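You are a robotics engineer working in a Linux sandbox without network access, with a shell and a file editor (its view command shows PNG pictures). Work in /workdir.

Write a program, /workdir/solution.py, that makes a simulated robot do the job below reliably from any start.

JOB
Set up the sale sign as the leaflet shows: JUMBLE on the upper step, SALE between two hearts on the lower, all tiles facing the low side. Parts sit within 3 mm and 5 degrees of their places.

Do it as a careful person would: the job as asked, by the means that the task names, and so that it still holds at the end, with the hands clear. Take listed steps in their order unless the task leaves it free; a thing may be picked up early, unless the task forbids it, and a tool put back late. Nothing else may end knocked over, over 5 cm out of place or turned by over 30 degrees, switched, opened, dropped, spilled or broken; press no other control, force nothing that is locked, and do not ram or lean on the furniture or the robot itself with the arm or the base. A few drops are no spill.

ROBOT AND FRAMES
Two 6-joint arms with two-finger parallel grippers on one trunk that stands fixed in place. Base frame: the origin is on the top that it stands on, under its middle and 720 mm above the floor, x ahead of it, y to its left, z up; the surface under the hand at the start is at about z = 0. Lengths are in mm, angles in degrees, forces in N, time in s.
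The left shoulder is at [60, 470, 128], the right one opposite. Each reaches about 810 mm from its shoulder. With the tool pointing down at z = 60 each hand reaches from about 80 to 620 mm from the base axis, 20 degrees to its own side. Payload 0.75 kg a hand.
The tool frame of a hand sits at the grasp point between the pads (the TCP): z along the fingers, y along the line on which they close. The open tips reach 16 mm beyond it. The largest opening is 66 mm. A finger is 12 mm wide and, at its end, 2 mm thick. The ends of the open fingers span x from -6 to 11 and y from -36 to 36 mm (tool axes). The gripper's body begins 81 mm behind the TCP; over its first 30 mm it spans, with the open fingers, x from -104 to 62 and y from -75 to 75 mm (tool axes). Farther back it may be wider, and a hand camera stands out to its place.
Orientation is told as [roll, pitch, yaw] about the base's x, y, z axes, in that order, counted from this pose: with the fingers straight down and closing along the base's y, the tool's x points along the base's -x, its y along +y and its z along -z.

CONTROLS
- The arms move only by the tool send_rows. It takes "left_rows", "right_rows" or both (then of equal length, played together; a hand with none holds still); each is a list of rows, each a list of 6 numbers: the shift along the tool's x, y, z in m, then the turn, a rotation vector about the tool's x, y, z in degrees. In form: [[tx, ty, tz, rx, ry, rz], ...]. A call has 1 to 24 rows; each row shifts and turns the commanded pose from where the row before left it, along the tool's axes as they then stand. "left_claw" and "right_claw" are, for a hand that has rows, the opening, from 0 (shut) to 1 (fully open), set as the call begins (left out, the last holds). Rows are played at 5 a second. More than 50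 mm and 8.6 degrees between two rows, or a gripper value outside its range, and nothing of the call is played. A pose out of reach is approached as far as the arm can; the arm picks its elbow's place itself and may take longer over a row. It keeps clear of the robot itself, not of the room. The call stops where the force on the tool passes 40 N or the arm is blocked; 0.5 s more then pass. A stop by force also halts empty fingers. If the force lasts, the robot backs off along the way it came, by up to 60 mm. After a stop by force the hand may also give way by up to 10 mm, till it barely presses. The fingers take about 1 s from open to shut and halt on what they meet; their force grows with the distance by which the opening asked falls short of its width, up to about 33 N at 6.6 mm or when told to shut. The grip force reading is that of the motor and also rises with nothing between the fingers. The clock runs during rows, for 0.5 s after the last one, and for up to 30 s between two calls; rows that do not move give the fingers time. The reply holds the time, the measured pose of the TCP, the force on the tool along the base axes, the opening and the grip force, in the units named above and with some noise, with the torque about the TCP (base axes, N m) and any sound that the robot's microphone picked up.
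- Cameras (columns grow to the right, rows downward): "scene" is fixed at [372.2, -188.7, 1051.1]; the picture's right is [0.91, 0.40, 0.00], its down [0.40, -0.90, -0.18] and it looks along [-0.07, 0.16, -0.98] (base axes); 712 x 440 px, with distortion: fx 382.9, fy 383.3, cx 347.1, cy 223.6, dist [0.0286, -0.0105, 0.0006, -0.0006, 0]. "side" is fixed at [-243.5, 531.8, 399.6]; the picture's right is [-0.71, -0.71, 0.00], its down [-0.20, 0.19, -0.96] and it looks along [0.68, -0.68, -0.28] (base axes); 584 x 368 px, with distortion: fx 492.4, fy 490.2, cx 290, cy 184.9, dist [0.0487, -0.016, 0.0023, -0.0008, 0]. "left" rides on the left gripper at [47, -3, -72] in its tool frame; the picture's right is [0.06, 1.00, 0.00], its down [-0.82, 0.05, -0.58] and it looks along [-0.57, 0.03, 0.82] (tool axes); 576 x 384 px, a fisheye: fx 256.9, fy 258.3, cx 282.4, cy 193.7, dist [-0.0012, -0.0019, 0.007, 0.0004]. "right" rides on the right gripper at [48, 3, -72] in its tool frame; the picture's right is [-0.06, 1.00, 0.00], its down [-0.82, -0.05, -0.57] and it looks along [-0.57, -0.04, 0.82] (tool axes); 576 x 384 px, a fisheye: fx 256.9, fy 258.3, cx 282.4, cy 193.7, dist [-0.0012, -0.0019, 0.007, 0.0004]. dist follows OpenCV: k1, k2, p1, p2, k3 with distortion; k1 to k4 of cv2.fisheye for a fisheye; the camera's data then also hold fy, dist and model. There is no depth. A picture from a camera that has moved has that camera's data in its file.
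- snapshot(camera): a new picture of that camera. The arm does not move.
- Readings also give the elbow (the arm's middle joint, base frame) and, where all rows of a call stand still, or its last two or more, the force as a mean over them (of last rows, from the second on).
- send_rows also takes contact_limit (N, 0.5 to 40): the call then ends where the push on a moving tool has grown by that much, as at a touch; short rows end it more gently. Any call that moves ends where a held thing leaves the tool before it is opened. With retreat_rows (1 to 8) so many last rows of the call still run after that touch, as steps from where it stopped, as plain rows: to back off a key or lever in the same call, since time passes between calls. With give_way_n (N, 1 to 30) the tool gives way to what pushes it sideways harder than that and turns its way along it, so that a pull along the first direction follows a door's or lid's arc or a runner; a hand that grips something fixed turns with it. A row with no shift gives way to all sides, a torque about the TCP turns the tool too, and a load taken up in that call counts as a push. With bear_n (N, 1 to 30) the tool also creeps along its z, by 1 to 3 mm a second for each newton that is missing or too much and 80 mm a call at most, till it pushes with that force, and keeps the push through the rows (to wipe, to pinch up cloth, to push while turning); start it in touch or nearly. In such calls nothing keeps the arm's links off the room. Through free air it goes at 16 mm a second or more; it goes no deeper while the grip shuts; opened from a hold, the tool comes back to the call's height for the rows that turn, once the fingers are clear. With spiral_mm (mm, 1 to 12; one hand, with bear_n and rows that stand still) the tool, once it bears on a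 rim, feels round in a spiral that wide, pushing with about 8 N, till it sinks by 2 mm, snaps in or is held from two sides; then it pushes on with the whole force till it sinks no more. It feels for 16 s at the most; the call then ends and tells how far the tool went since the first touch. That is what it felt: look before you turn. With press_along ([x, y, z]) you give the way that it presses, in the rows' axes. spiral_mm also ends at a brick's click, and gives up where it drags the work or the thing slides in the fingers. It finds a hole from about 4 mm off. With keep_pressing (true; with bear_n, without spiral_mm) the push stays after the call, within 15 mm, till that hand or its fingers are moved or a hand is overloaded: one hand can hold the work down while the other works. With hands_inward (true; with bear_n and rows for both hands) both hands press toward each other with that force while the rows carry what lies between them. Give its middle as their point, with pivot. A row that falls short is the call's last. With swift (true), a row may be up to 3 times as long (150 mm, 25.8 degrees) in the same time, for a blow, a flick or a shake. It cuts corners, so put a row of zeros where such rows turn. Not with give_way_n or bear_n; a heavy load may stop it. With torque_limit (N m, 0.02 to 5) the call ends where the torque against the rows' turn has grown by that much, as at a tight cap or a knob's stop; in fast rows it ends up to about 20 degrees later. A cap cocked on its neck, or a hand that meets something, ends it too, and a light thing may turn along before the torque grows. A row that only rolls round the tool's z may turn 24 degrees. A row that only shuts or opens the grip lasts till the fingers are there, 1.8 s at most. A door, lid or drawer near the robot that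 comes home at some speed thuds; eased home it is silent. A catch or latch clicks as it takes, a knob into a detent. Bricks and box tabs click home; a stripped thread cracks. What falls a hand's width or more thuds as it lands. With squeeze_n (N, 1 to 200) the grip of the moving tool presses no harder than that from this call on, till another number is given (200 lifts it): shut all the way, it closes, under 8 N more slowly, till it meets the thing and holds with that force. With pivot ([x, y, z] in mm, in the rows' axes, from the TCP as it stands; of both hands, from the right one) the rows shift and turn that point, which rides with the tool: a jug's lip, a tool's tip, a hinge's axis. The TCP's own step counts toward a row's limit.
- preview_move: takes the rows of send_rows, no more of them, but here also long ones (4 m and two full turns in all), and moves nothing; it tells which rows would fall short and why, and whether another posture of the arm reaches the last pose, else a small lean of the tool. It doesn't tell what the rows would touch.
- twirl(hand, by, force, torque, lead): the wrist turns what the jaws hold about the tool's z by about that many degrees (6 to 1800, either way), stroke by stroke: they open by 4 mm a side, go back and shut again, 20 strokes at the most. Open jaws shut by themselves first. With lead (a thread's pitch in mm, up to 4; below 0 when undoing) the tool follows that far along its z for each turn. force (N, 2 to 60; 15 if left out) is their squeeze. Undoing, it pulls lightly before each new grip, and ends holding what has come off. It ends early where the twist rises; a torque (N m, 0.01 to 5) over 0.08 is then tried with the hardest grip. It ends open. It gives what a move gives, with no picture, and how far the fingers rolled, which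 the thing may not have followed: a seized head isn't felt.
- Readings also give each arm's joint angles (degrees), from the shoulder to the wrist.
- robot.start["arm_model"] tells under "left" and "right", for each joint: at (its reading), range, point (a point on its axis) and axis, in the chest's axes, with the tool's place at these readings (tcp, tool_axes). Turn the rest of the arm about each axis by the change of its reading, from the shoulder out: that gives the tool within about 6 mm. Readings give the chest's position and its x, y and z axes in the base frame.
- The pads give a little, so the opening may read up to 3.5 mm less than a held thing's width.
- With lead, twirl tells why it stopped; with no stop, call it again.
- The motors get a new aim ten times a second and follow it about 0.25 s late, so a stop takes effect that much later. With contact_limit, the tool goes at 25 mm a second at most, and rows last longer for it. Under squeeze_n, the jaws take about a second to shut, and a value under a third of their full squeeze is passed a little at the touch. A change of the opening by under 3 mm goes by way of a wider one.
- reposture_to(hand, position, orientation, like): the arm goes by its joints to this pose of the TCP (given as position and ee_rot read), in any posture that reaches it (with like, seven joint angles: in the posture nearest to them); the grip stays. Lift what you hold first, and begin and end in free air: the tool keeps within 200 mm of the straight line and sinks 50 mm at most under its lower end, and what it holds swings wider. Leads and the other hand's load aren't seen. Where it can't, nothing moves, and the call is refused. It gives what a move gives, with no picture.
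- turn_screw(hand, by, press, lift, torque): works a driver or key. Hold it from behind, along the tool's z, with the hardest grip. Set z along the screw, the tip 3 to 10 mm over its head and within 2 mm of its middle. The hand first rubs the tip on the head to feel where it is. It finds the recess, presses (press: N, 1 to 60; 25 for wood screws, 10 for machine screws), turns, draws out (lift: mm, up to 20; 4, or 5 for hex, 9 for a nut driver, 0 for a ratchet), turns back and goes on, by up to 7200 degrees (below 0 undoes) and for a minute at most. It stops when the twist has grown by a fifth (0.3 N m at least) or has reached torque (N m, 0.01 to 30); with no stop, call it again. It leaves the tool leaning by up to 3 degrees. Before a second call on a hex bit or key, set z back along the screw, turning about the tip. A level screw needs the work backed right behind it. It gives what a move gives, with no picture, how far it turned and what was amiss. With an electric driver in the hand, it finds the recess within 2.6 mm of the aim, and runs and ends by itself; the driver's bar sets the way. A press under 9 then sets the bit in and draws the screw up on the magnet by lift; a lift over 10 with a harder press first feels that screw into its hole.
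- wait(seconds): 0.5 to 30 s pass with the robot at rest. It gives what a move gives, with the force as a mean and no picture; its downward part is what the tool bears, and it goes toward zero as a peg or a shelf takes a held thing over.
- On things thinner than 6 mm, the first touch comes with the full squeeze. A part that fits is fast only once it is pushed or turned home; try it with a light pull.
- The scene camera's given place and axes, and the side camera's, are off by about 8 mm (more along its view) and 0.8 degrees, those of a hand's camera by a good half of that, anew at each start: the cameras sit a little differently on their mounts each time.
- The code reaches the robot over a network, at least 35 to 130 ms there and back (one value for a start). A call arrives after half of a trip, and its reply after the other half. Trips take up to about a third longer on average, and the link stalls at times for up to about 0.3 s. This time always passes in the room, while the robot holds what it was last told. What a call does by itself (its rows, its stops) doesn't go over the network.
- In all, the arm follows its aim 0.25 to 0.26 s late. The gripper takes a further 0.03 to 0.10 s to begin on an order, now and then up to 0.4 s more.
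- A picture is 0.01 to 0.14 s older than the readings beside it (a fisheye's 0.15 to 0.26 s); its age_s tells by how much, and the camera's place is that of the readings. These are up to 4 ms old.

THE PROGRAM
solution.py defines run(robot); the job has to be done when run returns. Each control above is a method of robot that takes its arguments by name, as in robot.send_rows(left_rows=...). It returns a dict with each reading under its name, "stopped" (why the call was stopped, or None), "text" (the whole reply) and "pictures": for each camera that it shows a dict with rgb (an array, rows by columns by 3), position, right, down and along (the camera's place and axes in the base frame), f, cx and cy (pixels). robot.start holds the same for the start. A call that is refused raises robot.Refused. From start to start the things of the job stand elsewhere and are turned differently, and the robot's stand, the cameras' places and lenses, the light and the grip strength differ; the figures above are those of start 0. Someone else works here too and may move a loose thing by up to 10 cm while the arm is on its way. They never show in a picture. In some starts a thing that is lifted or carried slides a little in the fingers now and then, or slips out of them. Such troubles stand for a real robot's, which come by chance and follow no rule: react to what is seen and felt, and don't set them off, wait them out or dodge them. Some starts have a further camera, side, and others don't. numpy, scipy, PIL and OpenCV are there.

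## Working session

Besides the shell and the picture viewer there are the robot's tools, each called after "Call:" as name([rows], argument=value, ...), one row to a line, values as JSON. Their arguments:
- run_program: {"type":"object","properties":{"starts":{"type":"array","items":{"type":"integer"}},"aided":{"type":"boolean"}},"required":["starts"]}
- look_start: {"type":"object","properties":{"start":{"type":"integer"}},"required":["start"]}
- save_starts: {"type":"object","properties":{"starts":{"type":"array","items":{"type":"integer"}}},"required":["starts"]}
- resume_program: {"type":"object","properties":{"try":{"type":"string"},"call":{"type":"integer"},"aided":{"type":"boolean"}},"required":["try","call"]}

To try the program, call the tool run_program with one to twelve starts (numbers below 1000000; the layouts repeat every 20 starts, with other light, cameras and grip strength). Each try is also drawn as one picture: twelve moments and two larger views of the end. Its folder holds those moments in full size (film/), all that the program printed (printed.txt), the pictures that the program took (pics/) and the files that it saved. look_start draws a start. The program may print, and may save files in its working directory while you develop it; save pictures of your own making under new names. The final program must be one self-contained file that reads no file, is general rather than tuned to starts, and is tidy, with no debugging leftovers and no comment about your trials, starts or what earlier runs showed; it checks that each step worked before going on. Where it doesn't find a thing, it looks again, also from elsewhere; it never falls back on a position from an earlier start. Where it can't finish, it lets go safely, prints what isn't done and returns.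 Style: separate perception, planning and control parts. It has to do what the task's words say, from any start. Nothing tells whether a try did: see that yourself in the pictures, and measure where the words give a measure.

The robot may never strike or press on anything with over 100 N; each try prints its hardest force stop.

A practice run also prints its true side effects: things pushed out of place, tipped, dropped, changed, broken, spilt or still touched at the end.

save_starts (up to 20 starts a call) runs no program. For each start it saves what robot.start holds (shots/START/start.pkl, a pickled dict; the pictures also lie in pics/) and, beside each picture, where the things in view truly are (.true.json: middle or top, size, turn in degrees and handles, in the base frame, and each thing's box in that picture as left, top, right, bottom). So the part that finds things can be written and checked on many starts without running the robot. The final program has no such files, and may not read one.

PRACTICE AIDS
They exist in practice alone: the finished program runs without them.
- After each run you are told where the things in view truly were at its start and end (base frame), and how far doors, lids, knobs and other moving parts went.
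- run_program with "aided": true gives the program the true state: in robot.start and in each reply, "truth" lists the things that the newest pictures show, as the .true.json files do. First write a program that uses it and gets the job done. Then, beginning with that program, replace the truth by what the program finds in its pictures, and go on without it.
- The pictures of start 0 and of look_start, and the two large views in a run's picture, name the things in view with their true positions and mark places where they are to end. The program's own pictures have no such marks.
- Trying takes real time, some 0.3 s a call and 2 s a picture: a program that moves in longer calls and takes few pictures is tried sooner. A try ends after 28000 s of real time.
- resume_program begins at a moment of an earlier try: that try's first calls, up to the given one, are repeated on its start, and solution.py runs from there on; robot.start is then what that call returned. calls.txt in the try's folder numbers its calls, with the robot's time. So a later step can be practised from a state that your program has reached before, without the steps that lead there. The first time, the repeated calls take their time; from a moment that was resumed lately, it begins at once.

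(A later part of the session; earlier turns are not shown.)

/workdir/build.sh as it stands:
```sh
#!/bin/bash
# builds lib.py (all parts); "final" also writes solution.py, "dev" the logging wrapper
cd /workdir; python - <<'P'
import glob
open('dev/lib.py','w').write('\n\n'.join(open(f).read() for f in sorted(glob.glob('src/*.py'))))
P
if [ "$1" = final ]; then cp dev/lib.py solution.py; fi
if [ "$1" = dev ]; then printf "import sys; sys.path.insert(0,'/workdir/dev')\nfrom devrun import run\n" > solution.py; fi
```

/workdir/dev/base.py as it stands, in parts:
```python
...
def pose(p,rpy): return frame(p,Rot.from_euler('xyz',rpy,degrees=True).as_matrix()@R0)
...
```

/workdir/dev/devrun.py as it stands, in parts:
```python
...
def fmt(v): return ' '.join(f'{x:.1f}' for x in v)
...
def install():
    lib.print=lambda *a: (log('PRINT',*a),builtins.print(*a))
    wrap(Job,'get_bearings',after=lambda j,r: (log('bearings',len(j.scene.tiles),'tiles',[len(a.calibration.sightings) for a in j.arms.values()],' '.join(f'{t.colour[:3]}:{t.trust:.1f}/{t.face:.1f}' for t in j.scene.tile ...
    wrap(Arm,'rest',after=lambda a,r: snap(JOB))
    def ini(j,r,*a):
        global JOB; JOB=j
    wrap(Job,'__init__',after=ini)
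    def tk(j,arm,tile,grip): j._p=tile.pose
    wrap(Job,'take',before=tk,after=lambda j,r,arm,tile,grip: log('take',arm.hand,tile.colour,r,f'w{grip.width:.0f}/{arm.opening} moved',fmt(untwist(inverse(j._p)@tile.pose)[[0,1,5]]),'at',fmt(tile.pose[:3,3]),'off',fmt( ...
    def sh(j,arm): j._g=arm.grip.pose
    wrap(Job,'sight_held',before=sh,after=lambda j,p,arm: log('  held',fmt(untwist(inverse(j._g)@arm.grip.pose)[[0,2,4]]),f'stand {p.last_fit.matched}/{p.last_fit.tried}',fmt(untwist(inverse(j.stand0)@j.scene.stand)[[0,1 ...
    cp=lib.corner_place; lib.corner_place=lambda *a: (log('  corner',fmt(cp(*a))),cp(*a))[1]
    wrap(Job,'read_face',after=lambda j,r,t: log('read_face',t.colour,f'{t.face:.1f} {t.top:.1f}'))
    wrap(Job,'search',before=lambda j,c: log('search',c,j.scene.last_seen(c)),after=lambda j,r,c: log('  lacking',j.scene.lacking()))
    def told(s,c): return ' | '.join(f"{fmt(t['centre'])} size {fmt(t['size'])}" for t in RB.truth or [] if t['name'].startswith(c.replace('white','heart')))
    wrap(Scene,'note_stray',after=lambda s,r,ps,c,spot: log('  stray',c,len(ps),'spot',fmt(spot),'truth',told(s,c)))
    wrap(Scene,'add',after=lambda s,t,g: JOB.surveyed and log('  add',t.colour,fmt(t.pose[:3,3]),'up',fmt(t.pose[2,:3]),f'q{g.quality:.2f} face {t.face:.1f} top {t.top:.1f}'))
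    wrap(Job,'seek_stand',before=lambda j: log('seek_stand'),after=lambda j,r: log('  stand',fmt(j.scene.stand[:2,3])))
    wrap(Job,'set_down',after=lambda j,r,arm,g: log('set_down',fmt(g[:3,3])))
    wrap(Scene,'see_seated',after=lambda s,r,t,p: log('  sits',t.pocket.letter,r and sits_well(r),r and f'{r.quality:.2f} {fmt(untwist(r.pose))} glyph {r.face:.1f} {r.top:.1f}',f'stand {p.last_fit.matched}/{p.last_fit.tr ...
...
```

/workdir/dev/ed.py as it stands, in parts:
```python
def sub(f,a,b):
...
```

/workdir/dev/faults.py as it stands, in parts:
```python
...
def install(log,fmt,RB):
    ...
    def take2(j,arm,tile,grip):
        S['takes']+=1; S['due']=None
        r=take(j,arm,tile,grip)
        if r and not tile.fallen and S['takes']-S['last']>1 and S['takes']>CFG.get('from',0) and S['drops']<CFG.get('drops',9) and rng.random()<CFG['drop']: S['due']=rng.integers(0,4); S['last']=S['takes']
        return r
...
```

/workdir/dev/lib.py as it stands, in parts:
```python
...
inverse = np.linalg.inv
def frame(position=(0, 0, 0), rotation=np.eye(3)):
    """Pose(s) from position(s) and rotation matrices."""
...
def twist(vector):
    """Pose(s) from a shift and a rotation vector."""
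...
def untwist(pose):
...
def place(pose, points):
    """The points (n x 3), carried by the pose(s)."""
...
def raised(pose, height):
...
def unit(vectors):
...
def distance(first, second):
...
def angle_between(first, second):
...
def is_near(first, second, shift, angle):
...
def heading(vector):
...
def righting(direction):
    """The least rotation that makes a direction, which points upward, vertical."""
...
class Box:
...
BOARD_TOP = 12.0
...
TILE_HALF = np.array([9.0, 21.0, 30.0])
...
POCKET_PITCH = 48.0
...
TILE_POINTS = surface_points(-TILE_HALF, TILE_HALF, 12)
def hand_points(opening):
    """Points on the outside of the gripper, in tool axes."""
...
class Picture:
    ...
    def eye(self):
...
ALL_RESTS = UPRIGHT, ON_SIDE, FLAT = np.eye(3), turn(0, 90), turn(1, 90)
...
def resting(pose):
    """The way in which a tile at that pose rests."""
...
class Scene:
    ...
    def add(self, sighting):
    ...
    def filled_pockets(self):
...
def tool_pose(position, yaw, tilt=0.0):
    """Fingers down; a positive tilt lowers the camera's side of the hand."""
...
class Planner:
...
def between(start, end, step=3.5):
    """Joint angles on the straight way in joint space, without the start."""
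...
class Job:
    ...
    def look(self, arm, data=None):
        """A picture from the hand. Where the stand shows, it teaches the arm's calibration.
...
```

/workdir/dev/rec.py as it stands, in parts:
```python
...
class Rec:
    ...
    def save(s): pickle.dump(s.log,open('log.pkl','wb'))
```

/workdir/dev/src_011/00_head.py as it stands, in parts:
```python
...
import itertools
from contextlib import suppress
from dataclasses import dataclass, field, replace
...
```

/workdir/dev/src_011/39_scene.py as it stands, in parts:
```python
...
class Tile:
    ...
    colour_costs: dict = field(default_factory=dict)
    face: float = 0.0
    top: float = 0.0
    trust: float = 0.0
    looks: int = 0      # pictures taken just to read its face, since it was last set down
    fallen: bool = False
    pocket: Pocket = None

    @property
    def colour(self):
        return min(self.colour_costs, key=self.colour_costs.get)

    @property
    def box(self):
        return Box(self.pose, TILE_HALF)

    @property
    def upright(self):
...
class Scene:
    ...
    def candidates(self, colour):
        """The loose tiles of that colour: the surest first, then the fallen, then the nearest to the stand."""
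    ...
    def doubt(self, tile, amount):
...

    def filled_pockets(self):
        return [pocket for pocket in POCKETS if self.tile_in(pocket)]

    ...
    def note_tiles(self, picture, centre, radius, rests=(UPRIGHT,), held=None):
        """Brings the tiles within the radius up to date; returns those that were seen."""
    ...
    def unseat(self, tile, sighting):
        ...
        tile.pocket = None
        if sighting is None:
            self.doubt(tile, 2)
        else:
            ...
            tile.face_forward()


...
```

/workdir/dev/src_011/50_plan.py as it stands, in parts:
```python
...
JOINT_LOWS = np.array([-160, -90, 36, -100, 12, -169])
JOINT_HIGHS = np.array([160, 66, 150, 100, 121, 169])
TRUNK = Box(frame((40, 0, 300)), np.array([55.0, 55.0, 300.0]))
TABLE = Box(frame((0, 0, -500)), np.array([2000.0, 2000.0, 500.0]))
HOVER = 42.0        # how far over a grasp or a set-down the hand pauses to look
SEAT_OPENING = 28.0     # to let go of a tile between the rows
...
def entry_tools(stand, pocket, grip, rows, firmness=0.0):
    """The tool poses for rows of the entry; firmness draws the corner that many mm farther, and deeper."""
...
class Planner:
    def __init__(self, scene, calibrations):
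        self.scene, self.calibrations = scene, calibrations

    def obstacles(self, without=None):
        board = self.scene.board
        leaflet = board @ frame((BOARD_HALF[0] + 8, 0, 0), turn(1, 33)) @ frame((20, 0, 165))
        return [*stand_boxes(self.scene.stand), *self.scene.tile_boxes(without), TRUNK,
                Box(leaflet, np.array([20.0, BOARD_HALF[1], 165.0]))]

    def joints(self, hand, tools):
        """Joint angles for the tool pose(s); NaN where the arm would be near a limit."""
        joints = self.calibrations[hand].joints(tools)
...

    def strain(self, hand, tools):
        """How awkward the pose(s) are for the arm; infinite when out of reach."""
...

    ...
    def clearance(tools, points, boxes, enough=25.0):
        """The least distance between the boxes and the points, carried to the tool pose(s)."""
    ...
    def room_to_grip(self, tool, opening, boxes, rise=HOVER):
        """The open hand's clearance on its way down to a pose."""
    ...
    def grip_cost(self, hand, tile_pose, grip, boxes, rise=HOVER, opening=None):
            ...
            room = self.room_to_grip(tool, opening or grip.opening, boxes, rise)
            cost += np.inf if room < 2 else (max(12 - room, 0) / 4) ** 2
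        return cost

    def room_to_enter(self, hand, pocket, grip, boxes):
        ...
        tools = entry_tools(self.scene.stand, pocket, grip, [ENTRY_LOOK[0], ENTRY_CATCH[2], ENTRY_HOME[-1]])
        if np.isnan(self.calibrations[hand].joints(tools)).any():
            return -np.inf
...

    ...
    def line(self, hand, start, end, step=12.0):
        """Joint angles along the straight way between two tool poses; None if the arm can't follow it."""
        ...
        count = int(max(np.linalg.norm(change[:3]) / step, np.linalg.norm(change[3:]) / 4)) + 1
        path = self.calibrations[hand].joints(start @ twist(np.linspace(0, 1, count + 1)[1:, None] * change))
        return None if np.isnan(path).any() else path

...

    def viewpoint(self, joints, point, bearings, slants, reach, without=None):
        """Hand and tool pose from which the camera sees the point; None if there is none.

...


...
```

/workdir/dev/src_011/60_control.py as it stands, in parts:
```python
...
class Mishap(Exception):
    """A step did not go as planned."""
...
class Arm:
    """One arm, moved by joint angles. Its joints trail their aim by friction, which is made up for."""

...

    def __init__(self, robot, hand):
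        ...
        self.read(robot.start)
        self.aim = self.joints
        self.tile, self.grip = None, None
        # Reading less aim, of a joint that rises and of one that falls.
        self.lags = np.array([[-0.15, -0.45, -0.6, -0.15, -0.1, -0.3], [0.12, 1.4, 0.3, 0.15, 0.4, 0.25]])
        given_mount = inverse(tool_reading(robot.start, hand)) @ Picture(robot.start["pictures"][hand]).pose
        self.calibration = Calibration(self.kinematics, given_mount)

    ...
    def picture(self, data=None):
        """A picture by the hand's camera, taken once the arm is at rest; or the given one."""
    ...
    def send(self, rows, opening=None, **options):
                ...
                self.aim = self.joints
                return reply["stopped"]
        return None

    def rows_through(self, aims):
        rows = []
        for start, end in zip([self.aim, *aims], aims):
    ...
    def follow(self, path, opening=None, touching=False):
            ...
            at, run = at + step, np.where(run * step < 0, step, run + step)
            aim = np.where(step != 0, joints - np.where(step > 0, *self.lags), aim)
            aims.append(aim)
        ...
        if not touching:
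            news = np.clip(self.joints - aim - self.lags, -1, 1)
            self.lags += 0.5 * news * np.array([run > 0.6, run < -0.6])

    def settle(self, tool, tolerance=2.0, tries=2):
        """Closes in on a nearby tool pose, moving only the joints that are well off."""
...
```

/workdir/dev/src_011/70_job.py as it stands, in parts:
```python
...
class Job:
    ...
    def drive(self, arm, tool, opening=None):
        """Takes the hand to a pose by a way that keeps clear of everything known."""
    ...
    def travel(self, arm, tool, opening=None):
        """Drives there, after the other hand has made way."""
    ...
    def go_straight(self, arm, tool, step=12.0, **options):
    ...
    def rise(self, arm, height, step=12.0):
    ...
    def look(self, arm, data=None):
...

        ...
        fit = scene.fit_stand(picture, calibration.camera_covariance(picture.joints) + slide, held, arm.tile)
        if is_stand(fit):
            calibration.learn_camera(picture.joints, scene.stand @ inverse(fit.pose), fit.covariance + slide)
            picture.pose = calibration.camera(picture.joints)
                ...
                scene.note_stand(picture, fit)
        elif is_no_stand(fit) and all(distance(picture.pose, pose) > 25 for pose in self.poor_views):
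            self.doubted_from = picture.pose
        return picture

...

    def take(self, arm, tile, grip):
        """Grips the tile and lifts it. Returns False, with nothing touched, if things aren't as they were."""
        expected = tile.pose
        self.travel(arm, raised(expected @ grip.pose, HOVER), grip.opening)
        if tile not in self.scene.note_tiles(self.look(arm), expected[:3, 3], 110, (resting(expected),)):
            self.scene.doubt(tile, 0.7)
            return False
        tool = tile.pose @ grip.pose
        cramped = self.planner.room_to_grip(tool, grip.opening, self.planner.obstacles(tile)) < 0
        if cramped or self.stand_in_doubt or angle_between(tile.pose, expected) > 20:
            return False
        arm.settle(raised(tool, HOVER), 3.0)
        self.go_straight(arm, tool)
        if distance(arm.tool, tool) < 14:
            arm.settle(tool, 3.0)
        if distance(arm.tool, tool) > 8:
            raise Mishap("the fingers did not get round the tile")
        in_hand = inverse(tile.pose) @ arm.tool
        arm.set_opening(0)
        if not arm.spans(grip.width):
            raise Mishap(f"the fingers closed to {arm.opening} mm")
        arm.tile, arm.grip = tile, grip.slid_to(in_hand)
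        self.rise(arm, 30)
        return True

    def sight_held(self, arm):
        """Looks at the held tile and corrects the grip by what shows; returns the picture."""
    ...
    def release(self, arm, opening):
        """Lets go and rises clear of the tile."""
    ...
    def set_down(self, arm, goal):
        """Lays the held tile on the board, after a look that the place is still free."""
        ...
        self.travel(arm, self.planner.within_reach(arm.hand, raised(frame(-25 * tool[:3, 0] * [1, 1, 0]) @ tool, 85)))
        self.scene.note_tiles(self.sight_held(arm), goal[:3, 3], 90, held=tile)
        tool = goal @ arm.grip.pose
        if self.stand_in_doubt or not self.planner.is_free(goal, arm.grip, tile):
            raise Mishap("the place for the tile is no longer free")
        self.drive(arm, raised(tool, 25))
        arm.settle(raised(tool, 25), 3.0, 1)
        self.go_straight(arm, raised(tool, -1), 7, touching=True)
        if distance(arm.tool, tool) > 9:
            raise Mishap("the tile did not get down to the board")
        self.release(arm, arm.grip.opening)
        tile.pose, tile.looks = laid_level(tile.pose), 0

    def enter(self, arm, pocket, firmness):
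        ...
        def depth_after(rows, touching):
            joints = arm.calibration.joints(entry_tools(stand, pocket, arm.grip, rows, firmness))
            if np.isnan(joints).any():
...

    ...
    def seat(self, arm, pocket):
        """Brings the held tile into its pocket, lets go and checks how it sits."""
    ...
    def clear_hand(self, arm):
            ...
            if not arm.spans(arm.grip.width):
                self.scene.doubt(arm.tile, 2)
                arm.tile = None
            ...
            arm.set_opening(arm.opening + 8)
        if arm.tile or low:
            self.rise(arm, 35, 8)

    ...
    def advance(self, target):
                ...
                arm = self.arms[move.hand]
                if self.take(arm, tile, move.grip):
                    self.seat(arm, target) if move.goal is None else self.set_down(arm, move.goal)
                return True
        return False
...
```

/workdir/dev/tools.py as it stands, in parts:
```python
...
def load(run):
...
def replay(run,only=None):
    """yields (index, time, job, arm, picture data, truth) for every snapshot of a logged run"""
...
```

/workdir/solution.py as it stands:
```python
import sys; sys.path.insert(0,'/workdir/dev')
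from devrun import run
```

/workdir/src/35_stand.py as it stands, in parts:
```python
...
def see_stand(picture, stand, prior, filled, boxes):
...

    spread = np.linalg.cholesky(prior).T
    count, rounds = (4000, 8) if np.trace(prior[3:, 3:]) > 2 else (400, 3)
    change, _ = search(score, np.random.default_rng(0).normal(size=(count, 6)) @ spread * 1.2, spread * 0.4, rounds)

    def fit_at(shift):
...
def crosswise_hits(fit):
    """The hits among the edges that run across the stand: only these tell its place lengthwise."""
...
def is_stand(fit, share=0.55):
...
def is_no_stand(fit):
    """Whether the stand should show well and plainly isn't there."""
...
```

```bash
cd /workdir && PYTHONPATH=dev python - <<'E'
from ed import *
between('src/35_stand.py','''    fit = fit_at(np.eye(4))
''','def crosswise_hits','''    fit = fit_at(np.eye(4))
    global DBG; DBG=[fit]+[fit_at(frame((0, side * POCKET_PITCH, 0))) for side in (-1, 1)]
    return fit


''')
E
./build.sh; cd dev; cat > t20.py <<'E'
from tools import *
import lib
rows=[]
for run in sys.argv[1:]:
    for n,t,j,arm,d,tr in replay(run):
        if j.scene.stand is None: continue
        p=j.look(arm,d); r=[]
        for f in lib.DBG: cw=crosswise_hits(f); r+=[f.matched,f.tried,cw.sum(),len(cw)]
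        rows.append([int(run[-2:]),t,len(j.scene.filled_pockets()),*r])
np.save('alias.npy',np.array(rows))
E
time python t20.py 010_start27 010_start39 010_start42 010_start33; python - <<'E'
import numpy as np; np.set_printoptions(linewidth=200,suppress=True,precision=2)
A=np.load('alias.npy'); A=A[A[:,4]>60]; F=A[:,3:].reshape(-1,3,4); sh=F[...,0]/np.maximum(F[...,1],1); cw=F[...,2]/np.maximum(F[...,3],1)
print(len(A),'true share',np.percentile(sh[:,0],[0,1,5,50]),'cw',np.percentile(cw[:,0],[0,1,5,50]))
for name,m in (('share',sh),('cw',cw),('m-.5t',F[...,0]-.5*F[...,1]),('m-.75t',F[...,0]-.75*F[...,1])):
    d=m[:,0]-m[:,1:].max(1); print(name,np.percentile(d,[0,1,5,10,25,50,75]))
d=sh[:,0]-sh[:,1:].max(1)
for i in np.argsort(d)[:12]: print(A[i])
E
```

```text
269 true share [0.44 0.59 0.68 0.85] cw [0.62 0.77 0.83 0.95]
share [-0.06 -0.03 -0.01  0.01  0.04  0.11  0.17]
cw [-0.13 -0.03  0.    0.03  0.08  0.16  0.27]
m-.5t [-10.5   -3.16  -0.5    2.    10.5   24.5   36.  ]
m-.75t [-16.5   -5.21  -0.75   1.25   6.75  19.25  30.  ]
[ 42.  520.2   8.   98.  125.   40.   45.   88.  125.   41.   57.  113.  134.   42.   45. ]
[ 39.   70.1   0.   75.   81.   27.   31.   54.   55.   11.   11.   67.  121.   20.   43. ]
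[ 39.  278.2   4.  185.  209.   52.   54.  161.  175.   41.   45.  135.  207.   47.   91. ]
[ 27.  518.8   8.  102.  129.   44.   47.   87.  128.   43.   58.  110.  134.   46.   46. ]
[ 27. 673.  11. 106. 127.  58.  61.  70. 118.  49.  79. 108. 125.  58.  61.]
[ 42.  282.7   4.  193.  215.   58.   58.  169.  184.   50.   52.  154.  211.   68.   95. ]
[ 42.  576.9  10.  225.  294.  107.  112.  185.  236.   81.   95.  201.  327.   94.  117. ]
[ 39.  230.9   3.   85.  116.   32.   33.   48.  106.   21.   60.   86.  115.   31.   33. ]
[ 27.  232.9   3.   79.  116.   29.   31.   51.  115.   21.   61.   82.  118.   30.   32. ]
[ 27. 533.   9. 167. 248.  89.  95. 124. 181.  59.  68. 155. 282.  68. 101.]
[ 33.  268.2   4.  184.  213.   53.   55.  165.  189.   39.   46.  139.  212.   46.   95. ]
[ 42.  252.8   3.  178.  196.   50.   50.  155.  169.   39.   42.  186.  209.   54.   56. ]
real	0m37.395s
user	0m37.345s
sys	0m0.436s
```

```bash
cd /workdir && PYTHONPATH=dev python - <<'E'
from ed import *
between('src/35_stand.py','''    fit = fit_at(np.eye(4))
''','def crosswise_hits','''    fit = fit_at(np.eye(4))
    for other in [fit_at(frame((0, side * POCKET_PITCH, 0))) for side in (-1, 1)]:    # the pockets look alike
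        if other.share > max(fit.share + (0.02 if unsure else 0.09), 0.72) and other.matched > 0.9 * fit.matched:
            fit = other
    return fit


''')
sub('src/35_stand.py','''    spread = np.linalg.cholesky(prior).T
    count, rounds = (4000, 8) if np.trace(prior[3:, 3:]) > 2 else (400, 3)
''','''    spread, unsure = np.linalg.cholesky(prior).T, np.trace(prior[3:, 3:]) > 2
    count, rounds = (4000, 8) if unsure else (400, 3)
''')
sub('src/70_job.py','''        if is_stand(fit):
            calibration.learn_camera''','''        moved = self.surveyed and distance(picture.pose @ fit.pose, scene.stand) > 25
        if is_stand(fit) and not moved:
            calibration.learn_camera''')
sub('src/70_job.py','''        elif is_no_stand(fit) and all(distance(picture.pose, pose) > 25 for pose in self.poor_views):
''','''        elif (is_stand(fit) or is_no_stand(fit)) and all(distance(picture.pose, pose) > 25 for pose in self.poor_views):
''')

# controller
sub('src/60_control.py','''    """One arm, moved by joint angles. Its joints trail their aim by friction, which is made up for."""''',
 '''    """One arm, moved by joint angles. Its joints sag and trail their aim by friction, which is made up for."""''')
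between('src/60_control.py','''        self.aim = self.joints
        self.tile''','        given_mount =','''        self.lag_errors = np.zeros((2, 6))
        self.aim = self.joints - 0.7 * self.lags(self.joints).mean(0)
        self.tile, self.grip = None, None
''')
sub('src/60_control.py','''    @property
    def tool(self):''','''    def lags(self, joints):
        """Reading less aim, of joints that rise and of joints that fall."""
        upper_arm, forearm = joints[1] + heading(self.kinematics.upper_arm[[2, 0]]), joints[1] + joints[2]
        load = np.sin(np.radians([upper_arm, forearm])) @ [1, 0.65]
        sag = np.array([0, 1.06 * load, 0.22, 0, 0.11, 0])
        friction = np.array([0.19, 0.55 + 0.52 * abs(load), 0.51, 0.15, 0.3, 0.23])
        return [sag - friction, sag + friction] + self.lag_errors

    @property
    def tool(self):''')
sub('src/60_control.py','''                return reply["stopped"]
''','''                return reply["stopped"]
            if "out of reach" in reply["text"]:
                self.aim = self.joints - self.lags(self.joints).mean(0)
                return "a pose was out of reach"
''')
sub('src/60_control.py','np.where(step > 0, *self.lags), aim)','np.where(step > 0, *self.lags(joints)), aim)')
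sub('src/60_control.py','''            news = np.clip(self.joints - aim - self.lags, -1, 1)
            self.lags += 0.5 * news * np.array([run > 0.6, run < -0.6])
''','''            news = np.clip(self.joints - aim - self.lags(self.joints), -1, 1) * [run > 0.6, run < -0.6]
            self.lag_errors = np.clip(self.lag_errors + 0.2 * news, -0.8, 0.8)
''')

# planner
sub('src/50_plan.py','''JOINT_HIGHS = np.array([160, 66, 150, 100, 121, 169])
TRUNK = Box(frame((40, 0, 300)), np.array([55.0, 55.0, 300.0]))
''','''JOINT_HIGHS = np.array([160, 66, 150, 100, 121, 169])
LEEWAY = np.array([10, 3, 20, 60, 3, 4])     # beyond these bounds, for poses that the hand only passes through
TRUNK = Box(frame((5, 0, 300)), np.array([45.0, 45.0, 300.0]))
''')
sub('src/50_plan.py','''        self.scene, self.calibrations = scene, calibrations
''','''        self.scene, self.calibrations = scene, calibrations
        self.failures = []      # hand and tool pose of each pick or set-down that went wrong

    @contextmanager
    def trying(self, hand, tool):
        """If the enclosed step fails, poses near this one are shunned from then on."""
        self.failures.append((hand, tool))
        yield
        self.failures.pop()
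''')
sub('src/00_head.py','import suppress','import contextmanager, suppress')
between('src/50_plan.py','    def joints(self, hand, tools):','    def strain','''    def joints(self, hand, tools, leeway=0):
        """Joint angles for the tool pose(s); NaN where the arm would be near a limit."""
        joints = self.calibrations[hand].joints(tools)
        within = ((joints > JOINT_LOWS - leeway) & (joints < JOINT_HIGHS + leeway)).all(-1, keepdims=True)
        return np.where(within, joints, np.nan)

''')
sub('src/50_plan.py','''            cost += np.inf if room < 2 else (max(12 - room, 0) / 4) ** 2
''','''            cost += np.inf if room < 2 else (max(12 - room, 0) / 4) ** 2
            cost += 4 * sum(failed == hand and is_near(tool, pose, 20, 12) for failed, pose in self.failures)
''')
sub('src/50_plan.py','if np.isnan(self.calibrations[hand].joints(tools)).any():','if np.isnan(self.joints(hand, tools, LEEWAY)).any():')
between('src/50_plan.py','''        path = self.calibrations[hand].joints(start @''','    def viewpoint','''        path = self.joints(hand, start @ twist(np.linspace(0, 1, count + 1)[1:, None] * change), LEEWAY)
        return None if np.isnan(path).any() else path

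    def lifted(self, hand, tool, height):
        """Joint angles with the tool at that height at least, and nearer to the shoulder or farther if need be."""
        inward = unit((self.calibrations[hand].foot[:3, 3] - tool[:3, 3]) * [1, 1, 0])
        shifts = np.outer(sorted(range(-120, 121, 10), key=abs), inward) + [0, 0, max(height - tool[2, 3], 0)]
        joints = self.joints(hand, frame(shifts) @ tool, LEEWAY)
        good = joints[:, 2] > JOINT_LOWS[2] - 4
        return joints[good.argmax()] if good.any() else None

    def within_reach(self, hand, tool):
        joints = self.lifted(hand, tool, 0)
        return tool if joints is None else self.calibrations[hand].tool(joints)

    def leg(self, hand, start, end):
        """From joint angles to others: on a straight way if the arm can follow it."""
        path = self.line(hand, *self.calibrations[hand].tool([start, end]))
        return between(start, end) if path is None else path

    def route(self, hand, start, goal, points, boxes):
        """Joint paths (up, across, down) from joint angles to a tool pose: the lowest that keeps clear."""
        calibration = self.calibrations[hand]
        begin, end = calibration.tool(start), self.joints(hand, goal, LEEWAY)
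        if np.isnan(end).any():
            return None
        tile_tops = Box(raised(TABLE.pose, BOARD_TOP + 2 * TILE_HALF[2]), TABLE.half)
        untouched = [box for box in boxes if self.clearance(begin, points, [box]) > -6]
        plumb = [frame(pose[:3, 3], righting(-pose[:3, 2]) @ pose[:3, :3]) for pose in (begin, goal)]
        best = (2, None)
        for poses, height in itertools.product(((begin, goal), plumb), (0, 125, 150, 175, 200, 225, 260)):
            up, down = (self.lifted(hand, pose, height) for pose in poses)
            if up is None or down is None:
                continue
            legs = [self.leg(hand, start, up), between(up, down), self.leg(hand, down, end)]
            rooms = [self.clearance(calibration.tool(leg), points, near)
                     for leg, near in zip(legs, ([*untouched, TABLE], [*boxes, tile_tops], [*boxes, TABLE]))]
            room = min(rooms[0] + 14, rooms[1], rooms[2] + 8)
            if room > best[0] + 2:
                best = (room, [leg for leg, first in zip(legs, (start, up, down))
                               if np.abs(leg[-1] - first).max() > 0.05])
            if best[0] >= 17:
                break
        return best[1]

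''')

# scene
sub('src/39_scene.py','''    def filled_pockets(self):''','''    def lose(self, tile):
        """Notes a tile as gone, and with it the unsure ones of its colour, which would pass for it."""
        for other in [*(other for other in self.candidates(tile.colour) if other.trust < 0.45), tile]:
            self.doubt(other, 2)

    def filled_pockets(self):''')
sub('src/39_scene.py','''        if sighting is None:
            self.doubt(tile, 2)''','''        if sighting is None:
            self.lose(tile)''')

# job
between('src/70_job.py','    def take(self','        in_hand = inverse(tile.pose)','''    def take(self, arm, tile, grip):
        """Grips the tile and lifts it, after a look that things are as they were."""
        expected = tile.pose
        self.travel(arm, raised(expected @ grip.pose, HOVER), grip.opening)
        rests = ALL_RESTS if tile.fallen else (resting(expected),)
        if tile not in self.scene.note_tiles(self.look(arm), expected[:3, 3], 110, rests):
            self.scene.doubt(tile, 0.7)
            raise Mishap(f"the {tile.colour} tile doesn't show where it was")
        tool = tile.pose @ grip.pose
        cramped = self.planner.room_to_grip(tool, grip.opening, self.planner.obstacles(tile)) < 0
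        if cramped or self.stand_in_doubt or angle_between(tile.pose, expected) > 20:
            raise Mishap(f"things have changed round the {tile.colour} tile")
        arm.settle(raised(tool, HOVER), 3.0)
        self.go_straight(arm, tool)
        if distance(arm.tool, tool) < 14:
            arm.settle(tool, 3.0)
        aside, _, deeper = (inverse(tool) @ arm.tool)[:3, 3]
        if abs(aside) > 8 or deeper < -8:
            raise Mishap("the fingers did not get round the tile")
''')
sub('src/70_job.py','''        self.rise(arm, 30)
        return True
''','''        self.rise(arm, 30)
''')
sub('src/70_job.py','''        self.scene.note_tiles(self.sight_held(arm), goal[:3, 3], 90, held=tile)
''','''        rests = ALL_RESTS if any(other.fallen for other in self.scene.tiles) else (UPRIGHT,)
        self.scene.note_tiles(self.sight_held(arm), goal[:3, 3], 90, rests, tile)
''')
sub('src/70_job.py','''        self.drive(arm, raised(tool, 25))
        arm.settle(raised(tool, 25), 3.0, 1)
        self.go_straight(arm, raised(tool, -1), 7, touching=True)
        if distance(arm.tool, tool) > 9:
            raise Mishap("the tile did not get down to the board")
''','''        with self.planner.trying(arm.hand, tool):
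            self.drive(arm, raised(tool, 25))
            arm.settle(raised(tool, 25), 3.0, 1)
            self.go_straight(arm, raised(tool, -1), 7, touching=True)
            if place(arm.held_pose, TILE_POINTS)[:, 2].min() > BOARD_TOP + 6:
                raise Mishap("the tile did not get down to the board")
''')
sub('src/70_job.py','joints = arm.calibration.joints(entry_tools(stand, pocket, arm.grip, rows, firmness))','joints = self.planner.joints(arm.hand, entry_tools(stand, pocket, arm.grip, rows, firmness), LEEWAY)')
sub('src/70_job.py','''            self.release(arm, arm.grip.opening)
        self.scene.doubt(tile, 2)
''','''            self.release(arm, arm.grip.opening)
        self.scene.lose(tile)
''')
sub('src/70_job.py','self.scene.doubt(arm.tile, 2)','self.scene.lose(arm.tile)')
sub('src/70_job.py','''        if arm.tile or low:
            self.rise(arm, 35, 8)''','''        if (arm.tile or low) and arm.tool[2, 3] < 150:
            with suppress(Mishap):
                self.rise(arm, 35, 8)''')
sub('src/70_job.py','''                if self.take(arm, tile, move.grip):
                    self.seat(arm, target) if move.goal is None else self.set_down(arm, move.goal)
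''','''                with self.planner.trying(arm.hand, tile.pose @ move.grip.pose):
                    self.take(arm, tile, move.grip)
                if move.goal is None:
                    self.seat(arm, target)
                else:
                    self.set_down(arm, move.goal)
''')
sub('dev/devrun.py',"fmt(untwist(inverse(grip.pose)@arm.grip.pose)[[0,2,4]]) if r else ''))","fmt(untwist(inverse(grip.pose)@arm.grip.pose)[[0,2,4]])))")
sub('dev/devrun.py',"tile.colour,r,f'w","tile.colour,True,f'w")
sub('dev/faults.py',"if r and not tile.fallen","if not tile.fallen")
E
./build.sh; python dev/unused.py; cd dev; python t19.py | awk '{print}' | grep -E '\| -?(4|2)[0-9] |none' ; cat t12.py
```

```text
# planner smoke test: tiles in all rests
from tools import *
run=sys.argv[1]; n,t,j,arm,d,tr=at(run,float(sys.argv[2])); sc=j.scene; sc.homes=[]
for x in sc.tiles: x.fallen=False
k=sc.undone()[0]; tile=sc.candidates(k.colour)[0]; print(k,tile.pose[:3,3],sc.stand[:3,3])
rng=np.random.default_rng(1)
spots=j.planner.free_spots(j.planner.obstacles(tile))
for name,rest in dict(up=UPRIGHT,head=turn(0,180),side=ON_SIDE,side2=ON_SIDE.T,flat=FLAT,flat2=FLAT.T).items():
  for rep in range(3):
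    s=spots[rng.integers(len(spots))]; yaw=rng.uniform(-180,180)
    tile.pose=frame((*s,BOARD_TOP+rest_height(rest)),turn(2,yaw)@rest); out=[]; t0=time.time()
    for step in range(6):
        m=j.planner.next_move(tile,k)
        if m is None: out.append('NONE'); break
        tool=tile.pose@m.grip.pose; lean=np.degrees(np.arccos(-tool[2,2]))
        if m.goal is None: out.append(f'{m.hand[0]} seat'); break
        g=m.goal@m.grip.pose
        out.append(f'{m.hand[0]} w{m.grip.width:.0f} lean {lean:.0f}->{np.degrees(np.arccos(-g[2,2])):.0f} up{m.goal[2,:3].round()}'); tile.pose=m.goal
    print(name,s,f'{yaw:.0f} {time.time()-t0:.1f}s',' | '.join(out),flush=True)
```

```bash
cd /workdir/dev && cat > t21.py <<'E'
# routes from all logged states
from tools import *
for run in sys.argv[1:]:
    L=load(run); t=0; n=0; bad=0; seen=set(); worst=0; tops=[]
    for i,(name,kw,r) in enumerate(L):
        if r and 't' in r: t=r['t']
        if name!='mark:state': continue
        sc,arms=pickle.loads(kw['state'])
        if sc.board is None: continue
        P=Planner(sc,{h:a[0] for h,a in arms.items()})
        for h,(c,q,o,g,ti) in arms.items():
            key=(h,*q.round())
            if key in seen: continue
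            seen.add(key); tile=None if ti is None else sc.tiles[ti]; pts=hand_points(o)
            if tile: pts=np.vstack([pts,place(inverse(g.pose),TILE_POINTS)])
            t0=time.time(); legs=P.route(h,q,tool_pose(c.foot[:3,3]+[260,0,230],0),pts,P.obstacles(tile)); n+=1; worst=max(worst,time.time()-t0)
            if legs is None: bad+=1; print('  none',t,h,q.round(),c.tool(q)[:3,3].round())
    print(run,n,'bad',bad,f'worst {worst:.2f}s',flush=True)
E
python t21.py 011_start44 011_start46 011_start49 011_start55 2>&1 | tail -30; python t12.py 010_start27 300
```

```text
011_start44 70 bad 0 worst 0.02s
011_start46 91 bad 0 worst 0.12s
011_start49 97 bad 0 worst 0.02s
011_start55 50 bad 0 worst 0.10s
E in pocket 6 of the upper step [447.56  94.61  42.88] [ 368.24 -121.24    0.  ]
up [496.92 -95.61] 162 0.0s r seat
up [477.94 -64.95] -128 0.3s r w42 lean 8->8 up[0. 0. 1.] | r seat
up [484.03 114.95] -68 0.2s l w18 lean 8->8 up[0. 0. 1.] | r seat
head [267.19 212.33] -28 1.3s l w18 lean 45->45 up[ 0. -1.  0.] | r w18 lean 45->45 up[0. 0. 1.] | r seat
head [ 253.   -207.43] -33 1.5s r w18 lean 30->60 up[ 0. -1.  0.] | r w18 lean 30->60 up[0. 0. 1.] | r seat
head [504.01 114.27] 18 1.0s l w18 lean 45->45 up[ 0. -1.  0.] | r w18 lean 45->45 up[0. 0. 1.] | r seat
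side [ 386.83 -392.06] 91 0.6s r w18 lean 0->0 up[0. 1. 0.] | r w18 lean 45->45 up[0. 0. 1.] | r seat
side [ 524.73 -456.76] 14 0.1s r w18 lean 45->45 up[0. 0. 1.] | r seat
side [464.04 115.62] 104 0.4s l w18 lean 0->0 up[0. 1. 0.] | l w18 lean 45->45 up[0. 0. 1.] | r seat
side2 [ 473.89 -184.88] -71 0.5s r w18 lean 8->8 up[ 0. -1.  0.] | r w18 lean 45->45 up[0. 0. 1.] | r seat
side2 [ 347.87 -360.72] -132 0.1s r w18 lean 38->53 up[0. 0. 1.] | r seat
side2 [ 535.88 -126.94] -35 0.7s r w18 lean 15->15 up[ 0. -1.  0.] | r w18 lean 45->45 up[0. 0. 1.] | r seat
flat [466.06 175.59] -86 0.1s l w42 lean 30->60 up[0. 0. 1.] | r seat
flat [ 249.96 -297.38] 90 0.1s r w42 lean 45->45 up[0. 0. 1.] | r seat
flat [ 405.81 -422.72] -5 0.2s r w42 lean 45->45 up[0. 0. 1.] | r seat
flat2 [ 253.   -207.43] 173 2.2s r w42 lean 0->0 up[1. 0. 0.] | r w42 lean 45->45 up[0. 0. 1.] | r seat
flat2 [463.02  85.64] 81 1.9s l w42 lean 0->0 up[1. 0. 0.] | l w42 lean 45->45 up[0. 0. 1.] | r seat
flat2 [467.08 205.57] 15 1.9s l w42 lean 0->0 up[1. 0. 0.] | l w42 lean 45->45 up[0. 0. 1.] | r seat
```

```bash
cd /workdir && mv dev/faults.json dev/faults.off && ./build.sh dev
```

```text
(no output)
```

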